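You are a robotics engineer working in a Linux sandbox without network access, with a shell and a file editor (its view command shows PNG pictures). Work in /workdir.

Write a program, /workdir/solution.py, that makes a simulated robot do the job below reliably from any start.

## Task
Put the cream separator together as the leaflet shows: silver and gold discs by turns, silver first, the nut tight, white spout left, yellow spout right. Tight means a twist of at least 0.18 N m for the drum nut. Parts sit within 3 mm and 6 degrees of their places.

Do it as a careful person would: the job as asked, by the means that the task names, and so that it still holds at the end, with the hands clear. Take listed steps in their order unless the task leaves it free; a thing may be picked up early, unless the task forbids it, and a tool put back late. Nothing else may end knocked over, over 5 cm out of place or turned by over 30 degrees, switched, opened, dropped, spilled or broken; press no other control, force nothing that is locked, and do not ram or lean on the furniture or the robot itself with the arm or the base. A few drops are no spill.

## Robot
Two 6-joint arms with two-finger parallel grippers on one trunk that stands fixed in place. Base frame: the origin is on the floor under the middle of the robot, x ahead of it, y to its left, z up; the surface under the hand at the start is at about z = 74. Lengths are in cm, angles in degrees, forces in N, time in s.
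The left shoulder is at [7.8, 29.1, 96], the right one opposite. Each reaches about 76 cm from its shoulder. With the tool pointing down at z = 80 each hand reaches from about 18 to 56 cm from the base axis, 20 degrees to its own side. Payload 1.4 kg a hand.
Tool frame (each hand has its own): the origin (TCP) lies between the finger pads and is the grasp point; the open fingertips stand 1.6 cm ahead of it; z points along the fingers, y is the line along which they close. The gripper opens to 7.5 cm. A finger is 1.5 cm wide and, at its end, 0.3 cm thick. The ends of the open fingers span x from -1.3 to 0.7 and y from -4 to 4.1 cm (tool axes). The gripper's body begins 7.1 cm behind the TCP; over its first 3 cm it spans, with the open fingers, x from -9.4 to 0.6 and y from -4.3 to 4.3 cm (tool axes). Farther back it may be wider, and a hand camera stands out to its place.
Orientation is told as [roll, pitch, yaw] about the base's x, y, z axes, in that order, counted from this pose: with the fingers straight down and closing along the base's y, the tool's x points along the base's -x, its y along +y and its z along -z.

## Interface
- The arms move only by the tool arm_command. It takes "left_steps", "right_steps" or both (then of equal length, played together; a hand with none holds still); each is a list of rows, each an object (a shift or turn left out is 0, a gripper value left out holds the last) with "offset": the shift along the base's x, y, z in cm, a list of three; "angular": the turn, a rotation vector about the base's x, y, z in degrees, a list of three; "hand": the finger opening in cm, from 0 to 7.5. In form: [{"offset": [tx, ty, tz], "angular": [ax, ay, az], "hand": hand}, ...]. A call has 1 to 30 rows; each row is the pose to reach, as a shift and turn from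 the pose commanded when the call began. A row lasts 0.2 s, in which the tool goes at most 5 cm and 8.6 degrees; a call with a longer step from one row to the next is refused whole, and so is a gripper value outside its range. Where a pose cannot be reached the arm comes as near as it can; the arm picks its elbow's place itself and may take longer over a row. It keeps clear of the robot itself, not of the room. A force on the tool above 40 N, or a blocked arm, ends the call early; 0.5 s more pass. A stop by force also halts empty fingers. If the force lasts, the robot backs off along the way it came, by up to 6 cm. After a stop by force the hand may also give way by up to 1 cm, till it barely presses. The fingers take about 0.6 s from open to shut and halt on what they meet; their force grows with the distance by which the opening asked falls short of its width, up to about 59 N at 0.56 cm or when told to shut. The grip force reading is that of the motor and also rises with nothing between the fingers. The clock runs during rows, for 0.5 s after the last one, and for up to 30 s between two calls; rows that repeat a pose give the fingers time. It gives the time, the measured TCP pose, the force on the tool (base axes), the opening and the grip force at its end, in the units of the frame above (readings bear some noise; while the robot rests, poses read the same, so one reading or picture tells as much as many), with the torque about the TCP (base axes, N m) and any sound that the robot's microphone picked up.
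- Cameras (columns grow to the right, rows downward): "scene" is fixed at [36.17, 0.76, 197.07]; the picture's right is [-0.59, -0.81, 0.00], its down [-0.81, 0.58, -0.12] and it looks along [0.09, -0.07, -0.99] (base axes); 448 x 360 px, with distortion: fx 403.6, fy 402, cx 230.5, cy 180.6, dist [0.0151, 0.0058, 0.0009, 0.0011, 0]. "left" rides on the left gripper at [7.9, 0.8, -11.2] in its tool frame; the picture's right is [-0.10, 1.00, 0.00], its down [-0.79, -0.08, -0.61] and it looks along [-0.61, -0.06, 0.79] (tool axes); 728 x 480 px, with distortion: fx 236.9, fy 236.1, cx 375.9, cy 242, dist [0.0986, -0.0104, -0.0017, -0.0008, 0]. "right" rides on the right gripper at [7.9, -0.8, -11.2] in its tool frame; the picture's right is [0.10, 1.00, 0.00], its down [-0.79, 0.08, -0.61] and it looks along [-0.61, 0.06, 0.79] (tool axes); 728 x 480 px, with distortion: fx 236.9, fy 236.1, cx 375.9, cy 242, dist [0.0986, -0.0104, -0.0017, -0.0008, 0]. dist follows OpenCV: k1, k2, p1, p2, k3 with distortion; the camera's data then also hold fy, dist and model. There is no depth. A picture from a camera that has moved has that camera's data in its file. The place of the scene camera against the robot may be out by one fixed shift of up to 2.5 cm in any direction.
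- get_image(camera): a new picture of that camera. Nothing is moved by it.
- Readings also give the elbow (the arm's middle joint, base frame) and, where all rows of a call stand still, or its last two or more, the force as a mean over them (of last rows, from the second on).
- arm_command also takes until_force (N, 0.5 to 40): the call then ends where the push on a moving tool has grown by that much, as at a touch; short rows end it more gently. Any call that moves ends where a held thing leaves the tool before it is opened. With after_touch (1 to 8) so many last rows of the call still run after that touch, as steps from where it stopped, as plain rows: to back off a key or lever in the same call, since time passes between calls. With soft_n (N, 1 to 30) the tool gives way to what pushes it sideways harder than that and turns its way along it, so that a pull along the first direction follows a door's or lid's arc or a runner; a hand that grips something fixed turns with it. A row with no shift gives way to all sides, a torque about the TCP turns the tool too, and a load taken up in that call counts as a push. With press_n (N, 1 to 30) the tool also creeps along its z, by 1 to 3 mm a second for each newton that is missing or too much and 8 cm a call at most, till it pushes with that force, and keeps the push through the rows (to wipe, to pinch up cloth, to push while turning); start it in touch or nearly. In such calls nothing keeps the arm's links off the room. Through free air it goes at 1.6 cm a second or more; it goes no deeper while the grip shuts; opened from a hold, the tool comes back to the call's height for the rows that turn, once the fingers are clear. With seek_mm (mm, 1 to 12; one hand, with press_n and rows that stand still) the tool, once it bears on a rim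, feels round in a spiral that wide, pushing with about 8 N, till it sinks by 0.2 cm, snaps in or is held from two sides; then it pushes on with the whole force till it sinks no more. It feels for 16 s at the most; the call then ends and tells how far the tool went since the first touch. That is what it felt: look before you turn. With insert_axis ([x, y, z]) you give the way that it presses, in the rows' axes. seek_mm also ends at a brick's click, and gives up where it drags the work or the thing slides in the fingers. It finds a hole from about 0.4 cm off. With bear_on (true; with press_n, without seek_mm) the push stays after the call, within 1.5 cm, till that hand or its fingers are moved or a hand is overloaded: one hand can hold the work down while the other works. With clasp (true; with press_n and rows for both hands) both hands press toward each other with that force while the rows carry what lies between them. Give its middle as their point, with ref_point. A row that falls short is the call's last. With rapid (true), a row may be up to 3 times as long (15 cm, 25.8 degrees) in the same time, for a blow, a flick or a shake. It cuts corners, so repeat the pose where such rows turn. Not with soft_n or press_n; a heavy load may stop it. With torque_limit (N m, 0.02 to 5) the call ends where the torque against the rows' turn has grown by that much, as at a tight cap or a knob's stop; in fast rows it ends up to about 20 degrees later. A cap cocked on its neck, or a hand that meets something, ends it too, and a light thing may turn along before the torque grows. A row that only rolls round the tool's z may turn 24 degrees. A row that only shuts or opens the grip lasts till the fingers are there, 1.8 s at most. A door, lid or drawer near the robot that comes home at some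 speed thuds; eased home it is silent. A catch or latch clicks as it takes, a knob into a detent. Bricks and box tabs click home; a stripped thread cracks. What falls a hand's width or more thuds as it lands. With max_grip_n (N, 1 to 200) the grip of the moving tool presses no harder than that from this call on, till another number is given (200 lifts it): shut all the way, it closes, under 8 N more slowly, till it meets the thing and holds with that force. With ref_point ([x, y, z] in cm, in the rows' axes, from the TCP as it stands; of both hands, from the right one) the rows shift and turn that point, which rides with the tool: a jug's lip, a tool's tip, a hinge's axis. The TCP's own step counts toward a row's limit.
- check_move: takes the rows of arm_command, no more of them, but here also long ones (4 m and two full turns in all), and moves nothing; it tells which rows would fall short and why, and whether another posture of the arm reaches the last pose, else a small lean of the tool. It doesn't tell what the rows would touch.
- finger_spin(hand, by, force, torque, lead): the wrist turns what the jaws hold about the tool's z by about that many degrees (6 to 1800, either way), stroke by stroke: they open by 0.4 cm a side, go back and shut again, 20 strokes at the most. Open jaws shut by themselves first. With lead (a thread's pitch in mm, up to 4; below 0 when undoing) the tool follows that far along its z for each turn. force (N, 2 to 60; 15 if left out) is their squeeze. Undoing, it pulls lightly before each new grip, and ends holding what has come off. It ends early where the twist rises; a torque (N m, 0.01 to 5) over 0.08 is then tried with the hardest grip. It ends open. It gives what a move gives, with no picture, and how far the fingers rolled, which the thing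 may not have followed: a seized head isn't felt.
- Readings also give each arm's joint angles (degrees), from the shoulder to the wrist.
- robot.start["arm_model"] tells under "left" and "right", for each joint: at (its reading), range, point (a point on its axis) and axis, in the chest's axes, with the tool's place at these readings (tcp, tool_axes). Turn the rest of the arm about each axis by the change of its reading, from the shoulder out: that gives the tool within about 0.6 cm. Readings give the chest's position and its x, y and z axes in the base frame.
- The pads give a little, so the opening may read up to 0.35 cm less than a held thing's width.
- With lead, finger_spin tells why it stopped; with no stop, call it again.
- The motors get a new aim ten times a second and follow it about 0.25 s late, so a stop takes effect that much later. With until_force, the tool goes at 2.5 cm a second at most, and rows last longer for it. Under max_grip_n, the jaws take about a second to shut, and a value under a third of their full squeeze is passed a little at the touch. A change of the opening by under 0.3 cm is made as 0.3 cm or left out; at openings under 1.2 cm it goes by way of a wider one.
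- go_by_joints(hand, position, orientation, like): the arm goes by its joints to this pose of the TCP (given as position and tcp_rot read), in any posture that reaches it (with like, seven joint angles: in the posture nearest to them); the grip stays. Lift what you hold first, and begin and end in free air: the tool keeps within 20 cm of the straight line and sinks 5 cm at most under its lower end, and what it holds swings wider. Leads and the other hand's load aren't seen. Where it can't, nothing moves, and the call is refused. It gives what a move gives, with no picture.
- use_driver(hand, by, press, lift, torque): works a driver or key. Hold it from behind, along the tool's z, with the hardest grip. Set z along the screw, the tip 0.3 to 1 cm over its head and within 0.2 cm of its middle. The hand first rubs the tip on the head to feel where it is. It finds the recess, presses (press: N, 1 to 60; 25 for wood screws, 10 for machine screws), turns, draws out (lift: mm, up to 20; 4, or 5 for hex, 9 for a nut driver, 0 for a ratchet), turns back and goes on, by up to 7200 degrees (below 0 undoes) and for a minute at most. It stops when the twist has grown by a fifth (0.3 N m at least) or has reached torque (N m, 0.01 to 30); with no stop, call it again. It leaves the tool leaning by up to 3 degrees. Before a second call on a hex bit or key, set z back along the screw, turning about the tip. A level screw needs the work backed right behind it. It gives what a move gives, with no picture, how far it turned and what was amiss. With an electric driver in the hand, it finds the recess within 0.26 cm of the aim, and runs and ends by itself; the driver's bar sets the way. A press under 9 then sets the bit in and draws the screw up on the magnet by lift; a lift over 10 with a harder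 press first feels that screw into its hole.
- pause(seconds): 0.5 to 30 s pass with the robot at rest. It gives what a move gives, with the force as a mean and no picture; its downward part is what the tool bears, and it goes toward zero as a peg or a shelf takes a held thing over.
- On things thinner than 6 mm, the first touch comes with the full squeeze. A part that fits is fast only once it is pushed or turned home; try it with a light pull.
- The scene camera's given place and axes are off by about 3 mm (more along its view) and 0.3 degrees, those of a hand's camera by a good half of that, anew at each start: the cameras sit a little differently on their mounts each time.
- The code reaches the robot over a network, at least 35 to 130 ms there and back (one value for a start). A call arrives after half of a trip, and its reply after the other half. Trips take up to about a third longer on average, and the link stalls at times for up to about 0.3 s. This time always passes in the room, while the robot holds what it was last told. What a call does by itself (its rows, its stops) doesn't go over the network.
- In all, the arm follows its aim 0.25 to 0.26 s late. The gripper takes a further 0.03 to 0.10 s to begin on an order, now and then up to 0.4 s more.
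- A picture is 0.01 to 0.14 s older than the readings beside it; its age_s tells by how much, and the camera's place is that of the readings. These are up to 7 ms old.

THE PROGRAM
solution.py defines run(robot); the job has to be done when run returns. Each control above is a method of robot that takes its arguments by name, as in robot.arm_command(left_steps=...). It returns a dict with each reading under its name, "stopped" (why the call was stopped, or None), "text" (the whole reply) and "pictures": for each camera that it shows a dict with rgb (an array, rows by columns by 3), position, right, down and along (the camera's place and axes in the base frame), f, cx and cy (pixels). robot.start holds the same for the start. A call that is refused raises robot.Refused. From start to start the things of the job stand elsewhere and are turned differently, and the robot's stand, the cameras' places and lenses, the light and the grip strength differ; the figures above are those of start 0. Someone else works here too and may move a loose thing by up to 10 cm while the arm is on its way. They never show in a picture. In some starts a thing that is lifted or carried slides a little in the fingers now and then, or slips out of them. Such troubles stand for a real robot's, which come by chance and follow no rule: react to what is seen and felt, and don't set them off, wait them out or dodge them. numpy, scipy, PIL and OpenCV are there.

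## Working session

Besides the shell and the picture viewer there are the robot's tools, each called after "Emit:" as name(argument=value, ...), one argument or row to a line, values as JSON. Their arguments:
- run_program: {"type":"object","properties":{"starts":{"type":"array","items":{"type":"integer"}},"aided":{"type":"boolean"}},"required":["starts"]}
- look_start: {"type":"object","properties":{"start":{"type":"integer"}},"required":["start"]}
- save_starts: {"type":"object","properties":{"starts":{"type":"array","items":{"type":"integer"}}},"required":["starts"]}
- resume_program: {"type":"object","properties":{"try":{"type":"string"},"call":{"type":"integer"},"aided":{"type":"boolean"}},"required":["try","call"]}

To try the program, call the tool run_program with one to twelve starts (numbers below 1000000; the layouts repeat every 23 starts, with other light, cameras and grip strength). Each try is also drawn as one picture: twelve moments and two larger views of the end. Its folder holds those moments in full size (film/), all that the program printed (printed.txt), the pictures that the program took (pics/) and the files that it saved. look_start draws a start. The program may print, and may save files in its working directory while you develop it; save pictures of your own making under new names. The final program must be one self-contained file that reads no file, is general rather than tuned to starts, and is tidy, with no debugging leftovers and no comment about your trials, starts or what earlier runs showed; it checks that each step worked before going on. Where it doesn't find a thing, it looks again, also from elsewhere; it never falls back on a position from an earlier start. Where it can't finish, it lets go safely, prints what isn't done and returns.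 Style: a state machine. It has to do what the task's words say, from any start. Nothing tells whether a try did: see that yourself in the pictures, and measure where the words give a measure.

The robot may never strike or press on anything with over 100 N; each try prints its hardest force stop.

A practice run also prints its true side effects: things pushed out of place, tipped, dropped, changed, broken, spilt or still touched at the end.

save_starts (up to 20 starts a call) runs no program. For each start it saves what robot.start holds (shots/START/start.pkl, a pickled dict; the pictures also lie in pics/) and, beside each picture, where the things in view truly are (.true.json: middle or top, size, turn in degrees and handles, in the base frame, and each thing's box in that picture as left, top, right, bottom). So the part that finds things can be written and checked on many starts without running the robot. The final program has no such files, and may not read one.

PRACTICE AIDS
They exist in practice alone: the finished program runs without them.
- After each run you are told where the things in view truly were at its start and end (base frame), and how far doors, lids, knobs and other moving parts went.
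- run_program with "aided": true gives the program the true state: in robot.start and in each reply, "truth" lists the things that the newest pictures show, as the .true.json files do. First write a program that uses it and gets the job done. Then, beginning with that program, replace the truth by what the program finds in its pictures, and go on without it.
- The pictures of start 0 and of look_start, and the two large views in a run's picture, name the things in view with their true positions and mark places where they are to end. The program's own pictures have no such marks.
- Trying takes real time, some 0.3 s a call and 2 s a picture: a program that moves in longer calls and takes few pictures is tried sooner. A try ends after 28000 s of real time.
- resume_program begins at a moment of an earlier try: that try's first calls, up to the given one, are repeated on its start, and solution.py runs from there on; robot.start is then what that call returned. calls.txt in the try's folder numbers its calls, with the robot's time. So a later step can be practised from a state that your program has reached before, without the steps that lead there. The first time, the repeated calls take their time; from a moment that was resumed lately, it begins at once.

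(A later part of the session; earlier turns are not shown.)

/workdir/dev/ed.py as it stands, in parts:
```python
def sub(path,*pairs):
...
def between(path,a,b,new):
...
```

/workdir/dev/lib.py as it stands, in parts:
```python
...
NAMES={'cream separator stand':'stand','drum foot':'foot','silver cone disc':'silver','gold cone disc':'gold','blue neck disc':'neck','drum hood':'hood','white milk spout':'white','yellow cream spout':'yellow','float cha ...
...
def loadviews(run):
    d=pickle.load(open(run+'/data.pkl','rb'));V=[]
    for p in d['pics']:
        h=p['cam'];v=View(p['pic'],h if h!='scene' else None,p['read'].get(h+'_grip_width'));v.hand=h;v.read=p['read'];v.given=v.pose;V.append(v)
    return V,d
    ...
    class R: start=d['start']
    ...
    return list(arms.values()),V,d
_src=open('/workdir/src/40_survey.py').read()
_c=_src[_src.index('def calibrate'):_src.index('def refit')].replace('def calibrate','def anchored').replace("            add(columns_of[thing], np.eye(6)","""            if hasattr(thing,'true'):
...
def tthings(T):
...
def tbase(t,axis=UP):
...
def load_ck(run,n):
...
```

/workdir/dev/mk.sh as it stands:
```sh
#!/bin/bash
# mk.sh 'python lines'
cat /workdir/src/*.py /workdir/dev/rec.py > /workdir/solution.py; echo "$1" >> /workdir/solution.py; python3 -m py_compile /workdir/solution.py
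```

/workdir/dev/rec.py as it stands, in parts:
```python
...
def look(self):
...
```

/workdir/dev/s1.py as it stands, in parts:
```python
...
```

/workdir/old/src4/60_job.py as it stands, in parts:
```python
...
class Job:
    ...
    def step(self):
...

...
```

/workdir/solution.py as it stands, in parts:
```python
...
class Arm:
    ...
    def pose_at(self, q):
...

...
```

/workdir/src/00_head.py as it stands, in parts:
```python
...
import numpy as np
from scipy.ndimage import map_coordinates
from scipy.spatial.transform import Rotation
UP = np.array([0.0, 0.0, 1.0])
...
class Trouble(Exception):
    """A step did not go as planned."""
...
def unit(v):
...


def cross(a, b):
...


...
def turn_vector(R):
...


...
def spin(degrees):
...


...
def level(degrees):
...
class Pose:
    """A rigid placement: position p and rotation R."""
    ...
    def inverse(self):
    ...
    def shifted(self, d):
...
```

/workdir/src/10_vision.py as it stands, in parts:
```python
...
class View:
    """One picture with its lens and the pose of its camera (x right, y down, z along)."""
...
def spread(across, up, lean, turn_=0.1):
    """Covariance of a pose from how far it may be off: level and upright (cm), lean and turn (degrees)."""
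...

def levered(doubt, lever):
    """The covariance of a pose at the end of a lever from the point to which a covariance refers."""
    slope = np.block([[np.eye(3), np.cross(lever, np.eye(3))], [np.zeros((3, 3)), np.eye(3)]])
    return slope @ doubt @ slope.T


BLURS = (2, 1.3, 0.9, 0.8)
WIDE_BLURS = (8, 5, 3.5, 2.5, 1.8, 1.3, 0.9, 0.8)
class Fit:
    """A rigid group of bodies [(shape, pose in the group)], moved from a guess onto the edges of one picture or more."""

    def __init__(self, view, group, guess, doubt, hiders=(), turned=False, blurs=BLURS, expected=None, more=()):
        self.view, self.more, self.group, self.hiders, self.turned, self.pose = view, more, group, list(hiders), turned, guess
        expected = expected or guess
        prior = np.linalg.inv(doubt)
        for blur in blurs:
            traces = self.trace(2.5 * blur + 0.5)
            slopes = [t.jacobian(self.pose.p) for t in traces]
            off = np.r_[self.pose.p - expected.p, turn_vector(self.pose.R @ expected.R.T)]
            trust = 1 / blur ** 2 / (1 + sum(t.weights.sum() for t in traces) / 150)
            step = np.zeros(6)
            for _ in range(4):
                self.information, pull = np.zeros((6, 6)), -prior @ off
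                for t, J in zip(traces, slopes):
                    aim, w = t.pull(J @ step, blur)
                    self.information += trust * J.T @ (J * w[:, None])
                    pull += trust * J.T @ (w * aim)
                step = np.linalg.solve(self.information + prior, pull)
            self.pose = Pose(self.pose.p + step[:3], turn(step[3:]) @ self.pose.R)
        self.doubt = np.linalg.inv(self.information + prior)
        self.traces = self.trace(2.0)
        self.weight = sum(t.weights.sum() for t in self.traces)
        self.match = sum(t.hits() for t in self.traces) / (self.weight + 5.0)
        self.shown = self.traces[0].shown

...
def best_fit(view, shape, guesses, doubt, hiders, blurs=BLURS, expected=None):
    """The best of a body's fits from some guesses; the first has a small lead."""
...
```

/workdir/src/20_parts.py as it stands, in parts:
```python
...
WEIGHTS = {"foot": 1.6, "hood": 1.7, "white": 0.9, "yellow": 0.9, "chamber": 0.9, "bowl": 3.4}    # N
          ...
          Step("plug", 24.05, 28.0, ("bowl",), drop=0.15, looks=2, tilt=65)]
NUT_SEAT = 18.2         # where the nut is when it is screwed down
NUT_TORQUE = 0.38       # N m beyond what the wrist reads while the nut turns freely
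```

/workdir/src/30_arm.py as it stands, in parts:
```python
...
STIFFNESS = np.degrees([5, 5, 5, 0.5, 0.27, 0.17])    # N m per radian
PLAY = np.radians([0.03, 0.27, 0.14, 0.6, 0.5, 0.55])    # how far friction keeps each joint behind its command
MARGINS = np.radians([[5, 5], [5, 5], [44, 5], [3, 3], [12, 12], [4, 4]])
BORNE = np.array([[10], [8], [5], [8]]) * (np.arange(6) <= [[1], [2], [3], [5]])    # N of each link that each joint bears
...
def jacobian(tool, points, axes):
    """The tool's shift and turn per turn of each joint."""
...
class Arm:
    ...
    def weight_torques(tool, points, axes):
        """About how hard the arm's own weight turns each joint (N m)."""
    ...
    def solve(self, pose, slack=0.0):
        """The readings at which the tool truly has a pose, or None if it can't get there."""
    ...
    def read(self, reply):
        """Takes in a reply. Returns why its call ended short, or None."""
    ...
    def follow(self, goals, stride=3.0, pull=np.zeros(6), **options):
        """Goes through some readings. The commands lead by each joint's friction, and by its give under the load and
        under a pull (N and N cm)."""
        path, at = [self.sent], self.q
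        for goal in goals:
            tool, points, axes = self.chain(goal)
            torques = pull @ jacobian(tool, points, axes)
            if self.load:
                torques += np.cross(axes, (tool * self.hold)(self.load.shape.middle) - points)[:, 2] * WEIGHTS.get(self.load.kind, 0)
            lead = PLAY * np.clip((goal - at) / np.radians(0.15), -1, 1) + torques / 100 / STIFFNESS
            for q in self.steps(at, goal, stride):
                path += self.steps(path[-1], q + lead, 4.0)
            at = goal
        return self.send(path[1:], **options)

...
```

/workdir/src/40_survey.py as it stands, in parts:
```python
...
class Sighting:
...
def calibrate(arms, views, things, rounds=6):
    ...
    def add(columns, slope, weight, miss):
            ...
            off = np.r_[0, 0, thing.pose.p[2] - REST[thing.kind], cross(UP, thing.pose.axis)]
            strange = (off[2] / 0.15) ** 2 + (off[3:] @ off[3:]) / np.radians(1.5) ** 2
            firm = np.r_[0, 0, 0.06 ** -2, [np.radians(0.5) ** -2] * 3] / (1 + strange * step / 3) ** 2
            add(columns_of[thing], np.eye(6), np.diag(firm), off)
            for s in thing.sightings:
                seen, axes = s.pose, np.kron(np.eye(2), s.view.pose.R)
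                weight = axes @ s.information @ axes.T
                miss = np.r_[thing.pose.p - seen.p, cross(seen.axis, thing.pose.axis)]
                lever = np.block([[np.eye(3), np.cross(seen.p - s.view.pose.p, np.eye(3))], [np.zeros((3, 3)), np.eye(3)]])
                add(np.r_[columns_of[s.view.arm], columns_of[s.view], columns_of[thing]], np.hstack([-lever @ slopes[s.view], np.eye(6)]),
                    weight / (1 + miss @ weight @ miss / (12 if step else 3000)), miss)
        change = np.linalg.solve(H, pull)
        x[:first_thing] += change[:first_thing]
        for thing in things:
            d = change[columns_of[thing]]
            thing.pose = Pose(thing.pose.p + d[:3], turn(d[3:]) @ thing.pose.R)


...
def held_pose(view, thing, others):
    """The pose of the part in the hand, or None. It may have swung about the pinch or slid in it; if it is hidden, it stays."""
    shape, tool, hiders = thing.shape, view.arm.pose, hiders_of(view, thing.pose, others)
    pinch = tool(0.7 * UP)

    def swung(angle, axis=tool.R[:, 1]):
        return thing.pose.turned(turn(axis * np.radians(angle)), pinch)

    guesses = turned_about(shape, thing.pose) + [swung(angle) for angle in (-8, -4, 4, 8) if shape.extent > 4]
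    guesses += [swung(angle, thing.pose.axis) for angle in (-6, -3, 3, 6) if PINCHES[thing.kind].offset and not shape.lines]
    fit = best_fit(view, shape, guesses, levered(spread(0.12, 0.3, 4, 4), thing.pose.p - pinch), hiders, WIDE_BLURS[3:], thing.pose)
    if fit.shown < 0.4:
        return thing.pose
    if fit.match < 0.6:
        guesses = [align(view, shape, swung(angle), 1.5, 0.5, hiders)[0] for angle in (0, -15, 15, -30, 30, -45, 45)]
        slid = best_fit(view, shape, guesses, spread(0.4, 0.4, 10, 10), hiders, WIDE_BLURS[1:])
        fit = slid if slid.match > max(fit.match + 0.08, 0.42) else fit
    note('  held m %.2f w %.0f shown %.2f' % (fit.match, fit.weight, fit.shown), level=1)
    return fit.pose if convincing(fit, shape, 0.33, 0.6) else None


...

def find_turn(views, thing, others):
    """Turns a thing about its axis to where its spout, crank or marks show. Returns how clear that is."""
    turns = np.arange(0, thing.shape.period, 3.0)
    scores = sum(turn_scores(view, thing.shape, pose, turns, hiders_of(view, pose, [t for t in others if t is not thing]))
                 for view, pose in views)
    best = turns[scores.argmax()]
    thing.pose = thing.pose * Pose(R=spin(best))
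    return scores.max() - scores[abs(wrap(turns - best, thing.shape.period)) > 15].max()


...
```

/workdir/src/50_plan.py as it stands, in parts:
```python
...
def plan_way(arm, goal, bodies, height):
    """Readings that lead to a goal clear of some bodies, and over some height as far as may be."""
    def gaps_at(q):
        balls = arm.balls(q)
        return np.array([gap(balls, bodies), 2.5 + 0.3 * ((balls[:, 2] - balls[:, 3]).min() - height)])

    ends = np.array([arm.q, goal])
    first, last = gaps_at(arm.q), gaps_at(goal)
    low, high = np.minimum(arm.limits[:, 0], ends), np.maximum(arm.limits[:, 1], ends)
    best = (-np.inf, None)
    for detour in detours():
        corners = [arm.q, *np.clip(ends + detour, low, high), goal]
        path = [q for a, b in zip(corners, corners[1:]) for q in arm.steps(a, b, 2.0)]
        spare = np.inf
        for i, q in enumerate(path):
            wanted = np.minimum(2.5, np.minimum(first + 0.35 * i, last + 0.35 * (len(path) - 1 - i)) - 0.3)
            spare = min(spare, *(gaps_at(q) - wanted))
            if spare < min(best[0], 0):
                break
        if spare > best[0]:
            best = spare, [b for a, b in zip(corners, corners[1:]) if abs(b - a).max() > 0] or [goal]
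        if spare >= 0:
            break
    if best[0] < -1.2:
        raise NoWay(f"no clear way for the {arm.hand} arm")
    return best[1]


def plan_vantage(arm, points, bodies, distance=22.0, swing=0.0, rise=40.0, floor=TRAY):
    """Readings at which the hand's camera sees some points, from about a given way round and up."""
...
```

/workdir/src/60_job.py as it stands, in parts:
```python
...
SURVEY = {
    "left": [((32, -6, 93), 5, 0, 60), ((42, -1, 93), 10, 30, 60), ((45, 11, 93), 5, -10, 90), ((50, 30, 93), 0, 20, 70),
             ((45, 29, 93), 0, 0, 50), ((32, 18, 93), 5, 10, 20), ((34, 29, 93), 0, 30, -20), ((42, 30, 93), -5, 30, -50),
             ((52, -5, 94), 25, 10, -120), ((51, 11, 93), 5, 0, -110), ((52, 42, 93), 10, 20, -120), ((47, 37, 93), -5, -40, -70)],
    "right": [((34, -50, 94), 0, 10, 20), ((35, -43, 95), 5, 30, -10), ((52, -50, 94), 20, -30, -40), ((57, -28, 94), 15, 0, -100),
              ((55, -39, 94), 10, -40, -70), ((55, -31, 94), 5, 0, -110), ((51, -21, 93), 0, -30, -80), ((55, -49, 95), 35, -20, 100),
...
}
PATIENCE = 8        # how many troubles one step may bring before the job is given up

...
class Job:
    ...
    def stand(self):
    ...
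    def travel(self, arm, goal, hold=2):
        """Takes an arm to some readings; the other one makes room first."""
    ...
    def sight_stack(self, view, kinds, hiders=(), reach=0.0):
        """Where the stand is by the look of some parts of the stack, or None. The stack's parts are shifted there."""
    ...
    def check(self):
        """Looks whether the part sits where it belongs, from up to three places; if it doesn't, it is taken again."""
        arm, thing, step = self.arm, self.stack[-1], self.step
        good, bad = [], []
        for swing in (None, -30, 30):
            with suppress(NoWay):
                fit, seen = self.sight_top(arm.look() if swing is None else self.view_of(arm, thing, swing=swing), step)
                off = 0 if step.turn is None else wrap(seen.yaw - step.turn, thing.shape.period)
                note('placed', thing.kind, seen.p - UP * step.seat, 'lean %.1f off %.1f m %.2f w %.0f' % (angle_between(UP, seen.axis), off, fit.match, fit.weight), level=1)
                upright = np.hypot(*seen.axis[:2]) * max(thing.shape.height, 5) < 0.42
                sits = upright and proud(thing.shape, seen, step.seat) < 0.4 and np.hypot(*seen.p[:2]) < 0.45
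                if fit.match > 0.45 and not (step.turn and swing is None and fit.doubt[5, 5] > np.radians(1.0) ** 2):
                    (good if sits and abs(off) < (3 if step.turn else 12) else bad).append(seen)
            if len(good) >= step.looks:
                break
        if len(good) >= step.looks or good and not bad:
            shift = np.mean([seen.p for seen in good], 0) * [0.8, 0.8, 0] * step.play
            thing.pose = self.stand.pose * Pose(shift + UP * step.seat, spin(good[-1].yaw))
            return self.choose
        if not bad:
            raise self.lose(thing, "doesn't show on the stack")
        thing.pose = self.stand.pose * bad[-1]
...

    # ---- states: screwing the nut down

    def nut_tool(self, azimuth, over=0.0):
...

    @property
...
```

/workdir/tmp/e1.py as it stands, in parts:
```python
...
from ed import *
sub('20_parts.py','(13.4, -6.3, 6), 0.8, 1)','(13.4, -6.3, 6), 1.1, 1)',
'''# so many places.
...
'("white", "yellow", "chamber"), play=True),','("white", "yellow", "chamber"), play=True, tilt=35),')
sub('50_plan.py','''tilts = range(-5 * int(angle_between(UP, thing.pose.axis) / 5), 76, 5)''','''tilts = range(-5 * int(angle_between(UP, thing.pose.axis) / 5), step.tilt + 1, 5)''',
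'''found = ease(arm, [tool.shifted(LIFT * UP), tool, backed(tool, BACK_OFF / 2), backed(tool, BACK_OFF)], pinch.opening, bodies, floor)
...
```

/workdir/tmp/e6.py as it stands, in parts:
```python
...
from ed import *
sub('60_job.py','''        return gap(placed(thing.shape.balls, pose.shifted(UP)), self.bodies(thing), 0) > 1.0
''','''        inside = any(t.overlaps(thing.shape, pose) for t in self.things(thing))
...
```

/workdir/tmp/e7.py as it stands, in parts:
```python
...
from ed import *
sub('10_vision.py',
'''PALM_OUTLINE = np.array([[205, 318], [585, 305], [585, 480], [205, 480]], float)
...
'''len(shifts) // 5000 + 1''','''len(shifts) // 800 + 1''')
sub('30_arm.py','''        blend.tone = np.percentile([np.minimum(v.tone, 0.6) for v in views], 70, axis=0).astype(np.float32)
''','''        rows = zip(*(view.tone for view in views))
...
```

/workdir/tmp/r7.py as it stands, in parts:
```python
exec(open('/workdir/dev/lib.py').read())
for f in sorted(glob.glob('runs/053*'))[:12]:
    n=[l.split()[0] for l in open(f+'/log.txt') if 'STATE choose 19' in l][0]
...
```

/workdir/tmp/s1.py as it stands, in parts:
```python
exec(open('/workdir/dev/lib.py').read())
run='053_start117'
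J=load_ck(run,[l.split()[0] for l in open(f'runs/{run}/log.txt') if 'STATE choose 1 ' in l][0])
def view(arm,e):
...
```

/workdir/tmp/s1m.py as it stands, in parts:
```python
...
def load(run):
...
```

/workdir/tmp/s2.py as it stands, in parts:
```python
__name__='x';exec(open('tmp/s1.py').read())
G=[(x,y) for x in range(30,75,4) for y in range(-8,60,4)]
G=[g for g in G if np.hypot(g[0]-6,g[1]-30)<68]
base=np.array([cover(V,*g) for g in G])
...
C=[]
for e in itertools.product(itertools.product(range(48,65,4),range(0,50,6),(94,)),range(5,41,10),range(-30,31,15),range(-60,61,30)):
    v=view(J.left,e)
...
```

```bash
cd /workdir; export OMP_NUM_THREADS=1 OPENBLAS_NUM_THREADS=1; cat dev/ed.py; cp -r src old/src14a; cat > tmp/e.py <<'E'
exec(open('/workdir/dev/ed.py').read())
sub('30_arm.py','''PLAY = np.radians([0.03, 0.27, 0.14, 0.6, 0.5, 0.55])    # how far friction keeps each joint behind its command
''','''PLAY = np.radians([0.03, 0.25, 0.14, 0.5, 0.46, 0.5])    # how far friction keeps each joint behind its command ...
GRIND = np.radians([0, 0, 0, 0.15, 0.1, 0])              # ... and how much farther for each N m that it bears
SAG = np.radians([0, 0, 0, 0.2, 0.3, 0])                 # how far it gives for each N m of the arm's own weight
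''','''            torques = pull @ jacobian(tool, points, axes)
            if self.load:
                torques += np.cross(axes, (tool * self.hold)(self.load.shape.middle) - points)[:, 2] * WEIGHTS.get(self.load.kind, 0)
            lead = PLAY * np.clip((goal - at) / np.radians(0.15), -1, 1) + torques / 100 / STIFFNESS
''','''            torques, own = pull @ jacobian(tool, points, axes) / 100, self.weight_torques(tool, points, axes)
            if self.load:
                torques += np.cross(axes, (tool * self.hold)(self.load.shape.middle) - points)[:, 2] * WEIGHTS.get(self.load.kind, 0) / 100
            friction = (PLAY + GRIND * abs(torques - own)) * np.clip((goal - at) / np.radians(0.15), -1, 1)
            lead = friction + torques / STIFFNESS - SAG * own
''')
sub('50_plan.py','''        spare = np.inf
''','''        spare = 4 - len(path) / 50      # a way of very many steps passes a posture in which the arm is hard to steer
''')
sub('60_job.py','''             ((45, 29, 93), 0, 0, 50), ((32, 18, 93), 5, 10, 20), ((34, 29, 93), 0, 30, -20), ((42, 30, 93), -5, 30, -50),
             ((52, -5, 94), 25, 10, -120), ((51, 11, 93), 5, 0, -110), ((52, 42, 93), 10, 20, -120), ((47, 37, 93), -5, -40, -70)],
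''','''             ((52, 42, 94), 15, 15, 30), ((56, 36, 94), 25, 15, 0), ((45, 29, 93), 0, 0, 50), ((32, 18, 93), 5, 10, 20),
             ((34, 29, 93), 0, 30, -20), ((42, 30, 93), -5, 30, -50), ((52, -5, 94), 25, 10, -120), ((51, 11, 93), 5, 0, -110),
             ((52, 42, 93), 10, 20, -120), ((47, 37, 93), -5, -40, -70)],
''')
E
python3 tmp/e.py; python3 tmp/s1.py | tail -18
```

```text
def sub(path,*pairs):
    path='/workdir/src/'+path;s=open(path).read()
    for a,b in zip(pairs[::2],pairs[1::2]):
        assert s.count(a)==1,(s.count(a),a)
        s=s.replace(a,b)
    open(path,'w').write(s)
def between(path,a,b,new):
    path='/workdir/src/'+path;s=open(path).read();i=s.index(a);j=s.index(b,i+1) if b else len(s)
    open(path,'w').write(s[:i]+new+s[j:])
[False, False, False, False, False, False, False, False, False, False, False, False, False, False, False, False, False, False, False, False, False, False, False, False, False, False]
     60  55  50  45  40  35  30  25  20  15  10   5   0  -5 -10 -15 -20 -25 -30 -35 -40 -45 -50 -55 -60 -65 -70
 80   0   0   1   1   1   2   2   1   0   0   0   0   0   0   0   0   2   3   4   3   2   2   2   2   1   1   1
 76   0   0   2   3   4   4   4   4   1   1   0   0   0   1   1   2   4   4   4   4   4   3   3   5   4   2   2
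 72   0   1   2   4   4   5   4   5   3   1   2   1   2   2   2   3   5   5   4   5   4   4   5   5   5   4   3
 68   0   2   3   3   4   5   4   4   3   2   2   2   2   4   5   3   4   5   4   5   5   5   5   5   5   4   3
 64   2   2   4   5   5   4   4   6   4   2   3   4   3   4   5   5   5   5   3   3   6   6   5   4   4   4   3
 60   2   3   4   5   5   5   5   7   4   3   3   6   4   5   5   5   5   5   3   4   6   4   5   4   4   4   3
 56   1   3   6   6   7   7   5   7   6   6   5   5   6   6   5   6   5   4   5   6   7   9   8   6   5   3   3
 52   1   4   5   5   6   5   5   7   5   6   6   5   5   5   4   5   6   4   4   5   7   8   7   7   5   3   2
 48   1   2   4   5   6   5   5   7   6   6   4   5   6   4   4   5   7   7   7   6   6   6   6   6   5   3   1
 44   1   3   5   6   4   6   6   6   6   7   6   6   4   5   4   3   8   8   7   6   5   5   6   7   5   4   2
 40   1   3   4   6   5   8   8   8   8   8   7   7   5   5   4   4   6   7   6   6   6   4   6   5   5   4   2
 36   2   3   4   5   6   8   7   8   8   8   7   7   6   4   3   4   5   6   7   7   6   6   6   4   4   4   3
 32   2   2   4   6   6   7   7   7   7   7   6   7   6   3   3   4   5   5   8   7   8   5   4   4   4   4   2
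 28   0   2   3   5   6   6   6   7   6   6   6   7   3   3   3   2   2   4   6   7   4   4   2   3   2   2   1
207 [29.1  7. ] [66.7 52.7]
[(2, [62.0, 14.0]), (2, [63.0, 13.0]), (2, [63.0, 14.0]), (2, [63.0, 15.0]), (2, [63.0, 16.0]), (2, [64.0, 14.0]), (2, [64.0, 14.0]), (2, [65.0, 14.0]), (3, [35.0, 53.0]), (3, [59.0, 16.0]), (3, [60.0, 17.0]), (3, [61.0, 12.0]), (3, [62.0, 16.0]), (3, [64.0, 18.0]), (3, [67.0, 18.0]), (4, [32.0, 48.0]), (4, [34.0, 51.0]), (4, [42.0, 42.0]), (4, [42.0, 50.0]), (4, [43.0, 51.0]), (4, [44.0, 40.0]), (4, [44.0, 53.0]), (4, [46.0, 47.0]), (4, [48.0, 34.0]), (4, [48.0, 37.0]), (4, [49.0, 34.0]), (4, [49.0, 46.0]), (4, [49.0, 48.0]), (4, [50.0, 46.0]), (4, [51.0, 48.0]), (4, [52.0, 53.0]), (4, [58.0, 14.0]), (4, [58.0, 15.0]), (4, [58.0, 18.0]), (4, [58.0, 20.0]), (4, [59.0, 15.0]), (4, [59.0, 20.0]), (4, [63.0, 18.0]), (4, [66.0, 27.0]), (5, [29.0, 47.0])]
```

```bash
cd /workdir; export OMP_NUM_THREADS=1 OPENBLAS_NUM_THREADS=1; sed -i 's/^G=\[(x,y) for x in range(30,75,4) for y in range(-8,60,4)\]/G=[(x,y) for x in range(58,73,2) for y in range(0,24,2)]/; s/np.hypot(g\[0\]-6,g\[1\]-30)<68/np.hypot(g[0]-6,g[1]-30)<72/; s/range(0,50,6)/range(-6,30,6)/' tmp/s2.py; python3 tmp/s2.py | head -8
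```

```text
[False, False, False, False, False, False, False, False, False, False, False, False, False, False, False, False, False, False, False, False, False, False, False, False, False, False]
768
((56, 6, 94), 35, 0, 30) 3.39 [23. 45. 57. 46. 90. 28.]
((56, 12, 94), 35, 0, 30) 3.41 [18. 38. 68. 41. 90. 28.]
((56, 12, 94), 35, 30, 0) 3.45 [ 24.  43.  58.  51. 110.  28.]
((56, 12, 94), 35, 15, 0) 3.47 [ 22.  40.  64.  45. 102.  14.]

((56, 6, 94), 35, 0, 30) 1.54 [23. 45. 57. 46. 90. 28.]
```

```bash
cd /workdir; export OMP_NUM_THREADS=1 OPENBLAS_NUM_THREADS=1; cat > tmp/e.py <<'E'
exec(open('/workdir/dev/ed.py').read())
between('60_job.py','    "left": [((32, -6','    "right": [((34','''    "left": [((32, -6, 93), 5, 0, 60), ((42, -1, 93), 10, 30, 60), ((56, 9, 94), 35, 0, 30), ((45, 11, 93), 5, -10, 90),
             ((50, 30, 93), 0, 20, 70), ((56, 38, 94), 25, 15, 10), ((45, 29, 93), 0, 0, 50), ((32, 18, 93), 5, 10, 20),
             ((34, 29, 93), 0, 30, -20), ((42, 30, 93), -5, 30, -50), ((52, -5, 94), 25, 10, -120), ((51, 11, 93), 5, 0, -110),
             ((52, 42, 93), 10, 20, -120), ((47, 37, 93), -5, -40, -70)],
''')
sub('40_survey.py','''def find_turn(''','''def ring_shifts(sights, stand, rings):
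    """How far each ring is beside where it is believed to be on the stand, in the stand's axes.

    Each sight is a picture, from a side of its own, with about the pose that the stand has in it."""
    first_ring = 6 * len(sights)
    H = block_diag(*[np.linalg.inv(spread(0.5, 0.5, 0.5, 1))] * len(sights), np.eye(2 * len(rings)) / 0.15 ** 2)
    pull, doubt = np.zeros(len(H)), spread(0.2, 0.1, 0.7, 2)
    for v, (view, axis) in enumerate(sights):
        bodies = [(t.shape, axis * stand.pose.inverse() * t.pose) for t in [stand] + rings]
        for i, (shape, pose) in enumerate(bodies):
            fit = Fit(view, [(shape, Pose())], pose, doubt, bodies[:i] + bodies[i + 1:])
            off = np.r_[fit.pose.p - pose.p, turn_vector(fit.pose.R @ pose.R.T)]
            slope = np.zeros((6, len(H)))
            slope[:, 6 * v:6 * v + 6] = lever(pose.p - axis.p)
            if i:
                slope[:3, first_ring + 2 * i - 2:first_ring + 2 * i] = axis.R[:, :2]
            depth = 0.15 * np.r_[unit(pose.p - view.pose.p), 0, 0, 0]
            share = np.linalg.inv(np.eye(6) + fit.information @ (np.outer(depth, depth) + spread(0.02, 0.05, 0.1)))
            H += slope.T @ share @ fit.information @ slope
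            pull += slope.T @ share @ np.linalg.solve(fit.doubt, off)
    return np.c_[np.linalg.solve(H, pull)[first_ring:].reshape(-1, 2), np.zeros(len(rings))]


def find_turn(''','''levered(spread(0.12, 0.3, 4, 4), thing.pose.p - pinch), hiders''','''doubt, hiders''',
'''    fit = best_fit(view, shape, guesses, doubt, hiders, WIDE_BLURS[3:], thing.pose)
''','''    doubt = lever(thing.pose.p - pinch) @ spread(0.12, 0.3, 4, 4) @ lever(thing.pose.p - pinch).T
    fit = best_fit(view, shape, guesses, doubt, hiders, WIDE_BLURS[3:], thing.pose)
''','''                lever = np.block([[np.eye(3), np.cross(seen.p - s.view.pose.p, np.eye(3))], [np.zeros((3, 3)), np.eye(3)]])
                add(np.r_[columns_of[s.view.arm], columns_of[s.view], columns_of[thing]], np.hstack([-lever @ slopes[s.view], np.eye(6)]),
''','''                add(np.r_[columns_of[s.view.arm], columns_of[s.view], columns_of[thing]],
                    np.hstack([-lever(seen.p - s.view.pose.p) @ slopes[s.view], np.eye(6)]),
''')
between('10_vision.py','def levered','BLURS = (2,','''def lever(arm):
    """The shift and turn at the end of a lever arm, per shift and turn at its root."""
    return np.block([[np.eye(3), np.cross(arm, np.eye(3))], [np.zeros((3, 3)), np.eye(3)]])


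''')
sub('00_head.py','from scipy.ndimage','from scipy.linalg import block_diag\nfrom scipy.ndimage')
E
python3 tmp/e.py; grep -n "lever" src/*.py; python3 tmp/s1.py | tail -1 | cut -c1-300; python3 -c "
import numpy as np
a=np.array([1.,2,3]);w=np.array([.1,.2,-.5]);print(np.cross(a,np.eye(3))@w,np.cross(w,a))"
```

```text
src/10_vision.py:266:def lever(arm):
src/10_vision.py:267:    """The shift and turn at the end of a lever arm, per shift and turn at its root."""
src/30_arm.py:102:        levers = centres[:, None] - points
src/30_arm.py:103:        return (BORNE * (levers[..., 0] * axes[:, 1] - levers[..., 1] * axes[:, 0])).sum(0) / 100
src/40_survey.py:221:                    np.hstack([-lever(seen.p - s.view.pose.p) @ slopes[s.view], np.eye(6)]),
src/40_survey.py:253:    doubt = lever(thing.pose.p - pinch) @ spread(0.12, 0.3, 4, 4) @ lever(thing.pose.p - pinch).T
src/40_survey.py:298:            slope[:, 6 * v:6 * v + 6] = lever(pose.p - axis.p)
[(2, [35.0, 53.0]), (2, [62.0, 14.0]), (2, [63.0, 13.0]), (2, [63.0, 14.0]), (2, [63.0, 15.0]), (2, [63.0, 16.0]), (2, [64.0, 14.0]), (2, [64.0, 14.0]), (2, [65.0, 14.0]), (3, [34.0, 51.0]), (3, [42.0, 50.0]), (3, [43.0, 51.0]), (3, [44.0, 53.0]), (3, [46.0, 47.0]), (3, [49.0, 46.0]), (3, [49.0, 48.
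[ 1.6 -0.8  0. ] [ 1.6 -0.8  0. ]
```

```bash
cd /workdir; export OMP_NUM_THREADS=1 OPENBLAS_NUM_THREADS=1; cat > tmp/e.py <<'E'
exec(open('/workdir/dev/ed.py').read())
sub('60_job.py','((56, 38, 94), 25, 15, 10)','((56, 36, 94), 25, 15, 0)',
'''            thing.pose = self.stand.pose * Pose(shift + UP * step.seat, spin(good[-1].yaw))
            return self.choose
''','''            thing.pose = self.stand.pose * Pose(shift + UP * step.seat, spin(good[-1].yaw))
            return self.gauge if thing.kind in RINGS[2:] else self.choose
''','''    # ---- states: screwing the nut down
''','''    def gauge(self):
        """Measures from two sides how far the rings are beside the stand's axis; the top one is taken again if that is too far."""
        rings, sights = [t for t in self.stack if t.kind in RINGS], []
        points = np.array([t.pose(5.8 * level(a) + 4 * UP) for t in [self.stand] + rings for a in range(0, 360, 60)])
        for swing in SWINGS:
            with suppress(NoWay):
                self.travel(self.arm, plan_vantage(self.arm, points, self.bodies(), 21, swing, 20), 3)
                view = self.arm.look()
                axis = self.sight_stack(view, ("stand",) + RINGS, reach=1.0)
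                sights += [(view, axis)] * bool(axis)
        for ring, shift in zip(rings, ring_shifts(sights, self.stand, rings) if sights else ()):
            ring.pose = ring.pose.shifted(self.stand.pose.R @ shift)
        note('gauged', len(sights), *[self.stand.pose.inverse()(t.pose.p)[:2] for t in rings], level=1)
        if np.hypot(*self.stand.pose.inverse()(rings[-1].pose.p)[:2]) < 0.22 + 0.03 * self.troubles[len(self.stack) - 1]:
            return self.choose
        self.loose.append(self.stack.pop())
        raise Trouble(f"the {rings[-1].kind} sits beside the axis")

    # ---- states: screwing the nut down
''','''PATIENCE = 8 ''','''SWINGS = (0, -45, 45)
PATIENCE = 8 ''')
sub('20_parts.py','NUT_SEAT = ','''RINGS = ("white", "yellow", "chamber", "bowl")      # they sit on one another, and their plays add up
NUT_SEAT = ''')
E
python3 tmp/e.py; cat > tmp/s3.py <<'E'
exec(open('/workdir/dev/lib.py').read())
# ring_shifts on the two check pictures after the yellow ring
_n=note
def note(*a,level=0): pass
for f in sorted(glob.glob('runs/053*')):
    L=open(f+'/log.txt').readlines();n=[l.split()[0] for l in L if 'STATE choose 16' in l][0]
    J=load_ck(f[5:],n);d=pickle.load(open(f+'/data.pkl','rb'));P=[p for p in d['pics'] if p['call']<=int(n)][-2:]
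    rings=[t for t in J.stack if t.kind in RINGS];S=[]
    for p in P:
        v=View(p['pic'],p['cam'],p['opening']);v.pose=Pose(*p['pose']);S.append((v,J.sight_stack(v,('stand',)+RINGS,reach=1.0)))
    T={NAMES[t['name']]:t for t in tthings(P[-1]['truth'])};ax=np.mean([tbase(T[x])[1].p[:2] for x in('stand','hood','foot')],0)
    t0=time.time();sh=ring_shifts(S,J.stand,rings)
    print(f[5:],[((J.stand.pose.inverse()(t.pose.p))[:2],(J.stand.pose.inverse()(t.pose.p)+s)[:2],tbase(T[t.kind])[1].p[:2]-ax) for t,s in zip(rings,sh)].__repr__().replace('array',''),'%.1f'%(time.time()-t0))
E
python3 tmp/s3.py
```

```text
053_start109 [(([0.07, 0.01]), ([ 0.06, -0.04]), ([ 0.13, -0.05])), (([ 0.09, -0.01]), ([ 0.04, -0.04]), ([ 0.13, -0.05]))] 0.1
053_start116 [(([-0.02,  0.01]), ([-0.07, -0.02]), ([0.07, 0.07])), (([0.05, 0.01]), ([-0.07, -0.03]), ([0.07, 0.07]))] 0.1
053_start117 [(([-0.05,  0.03]), ([-0.15, -0.01]), ([-0.07,  0.02])), (([ 0.04, -0.01]), ([-0.1 , -0.07]), ([0.  , 0.02]))] 0.1
053_start118 [(([-0.02,  0.04]), ([-0.14, -0.02]), ([-0.03,  0.07])), (([ 0.05, -0.02]), ([-0.12, -0.1 ]), ([ 0.03, -0.03]))] 0.1
053_start119 [(([-0.04,  0.03]), ([-0.09, -0.01]), ([-0.1 , -0.03])), (([ 0.04, -0.01]), ([-0.06, -0.05]), ([ 0.07, -0.04]))] 0.1
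053_start120 [(([-0.03, -0.11]), ([-0.1 , -0.18]), ([-0.03, -0.15])), (([ 0.02, -0.05]), ([-0.12, -0.16]), ([-0.1 , -0.15]))] 0.1
053_start121 [(([-0.01,  0.02]), ([-0.03, -0.02]), ([-0.03,  0.02])), (([0.02, 0.02]), ([-0.06, -0.05]), ([-0.1 ,  0.02]))] 0.1
053_start122 [(([ 0.01, -0.  ]), ([-0.06, -0.04]), ([0.03, 0.  ])), (([ 0.06, -0.05]), ([-0.07, -0.1 ]), ([ 0.06, -0.1 ]))] 0.1
053_start123 [(([ 0.02, -0.08]), ([-0.03, -0.16]), ([ 0.03, -0.1 ])), (([ 0.04, -0.03]), ([-0.08, -0.16]), ([-0.03, -0.1 ]))] 0.1
053_start124 [(([ 0.04, -0.03]), ([-0.02, -0.14]), ([ 0.1 , -0.05])), (([0.04, 0.01]), ([-0.05, -0.09]), ([0.1 , 0.05]))] 0.1
053_start125 [(([-0.06, -0.05]), ([-0.14, -0.14]), ([-0.1 , -0.05])), (([ 0.04, -0.02]), ([-0.06, -0.12]), ([ 0.07, -0.05]))] 0.1
053_start126 [(([-0.05,  0.05]), ([-0.16,  0.  ]), ([-0.03,  0.05])), (([0.04, 0.  ]), ([-0.12, -0.07]), ([ 0.07, -0.05]))] 0.1
```

```bash
cd /workdir; export OMP_NUM_THREADS=1 OPENBLAS_NUM_THREADS=1; dev/mk.sh ''; python3 - <<'E'
s=open('/workdir/solution.py').read()
a="            ring.pose = ring.pose.shifted(self.stand.pose.R @ shift)\n"
assert a in s
s=s.replace(a,"            note('  gauge', ring.kind, self.stand.pose.inverse()(ring.pose.p)[:2], (self.stand.pose.inverse()(ring.pose.p) + shift)[:2], level=1)\n")
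a="< 0.22 + 0.03 * self.troubles[len(self.stack) - 1]:"
assert a in s
s=s.replace(a,"< 9:")
open('/workdir/solution.py','w').write(s)
E
python3 -m py_compile solution.py; python3 - <<'E'
# quick dry check of the new code paths on a checkpoint
exec(open('/workdir/dev/lib.py').read())
f='runs/053_start117';n=[l.split()[0] for l in open(f+'/log.txt') if 'STATE choose 17' in l][0]
J=load_ck(f[5:],n);arm=J.arm;sent=[]
arm.send=lambda path,**k: sent.append(path)
rings=[t for t in J.stack if t.kind in RINGS]
points = np.array([t.pose(5.8 * level(a) + 4 * UP) for t in [J.stand] + rings for a in range(0, 360, 60)])
for swing in SWINGS:
    q=plan_vantage(arm, points, J.bodies(), 21, swing, 20);J.travel(arm,q,3);c=arm.pose_at(q)*arm.mount
    print(c.p-J.stand.pose.p,len(sent[-1]),np.degrees(sent[-1][-1]-q),np.degrees(q));arm.q=arm.sent=q
E
```

```text
[-21.89 -14.73  30.9 ] 4 [ 0.03 -0.25  0.14  0.44 -0.46 -0.5 ] [ 36.6  -33.51 126.97  45.13  90.25  -0.75]
[-28.1    5.48  26.09] 11 [ 0.03  0.25 -0.14  0.48  0.64  0.5 ] [ 75.55  -0.8  109.3   66.27 138.38  81.98]
[ -5.5  -28.09  26.09] 29 [ 0.    0.25  0.   -0.07 -0.14  0.  ] [ -7.36  -4.36 112.72  65.91  38.63 -86.99]
```

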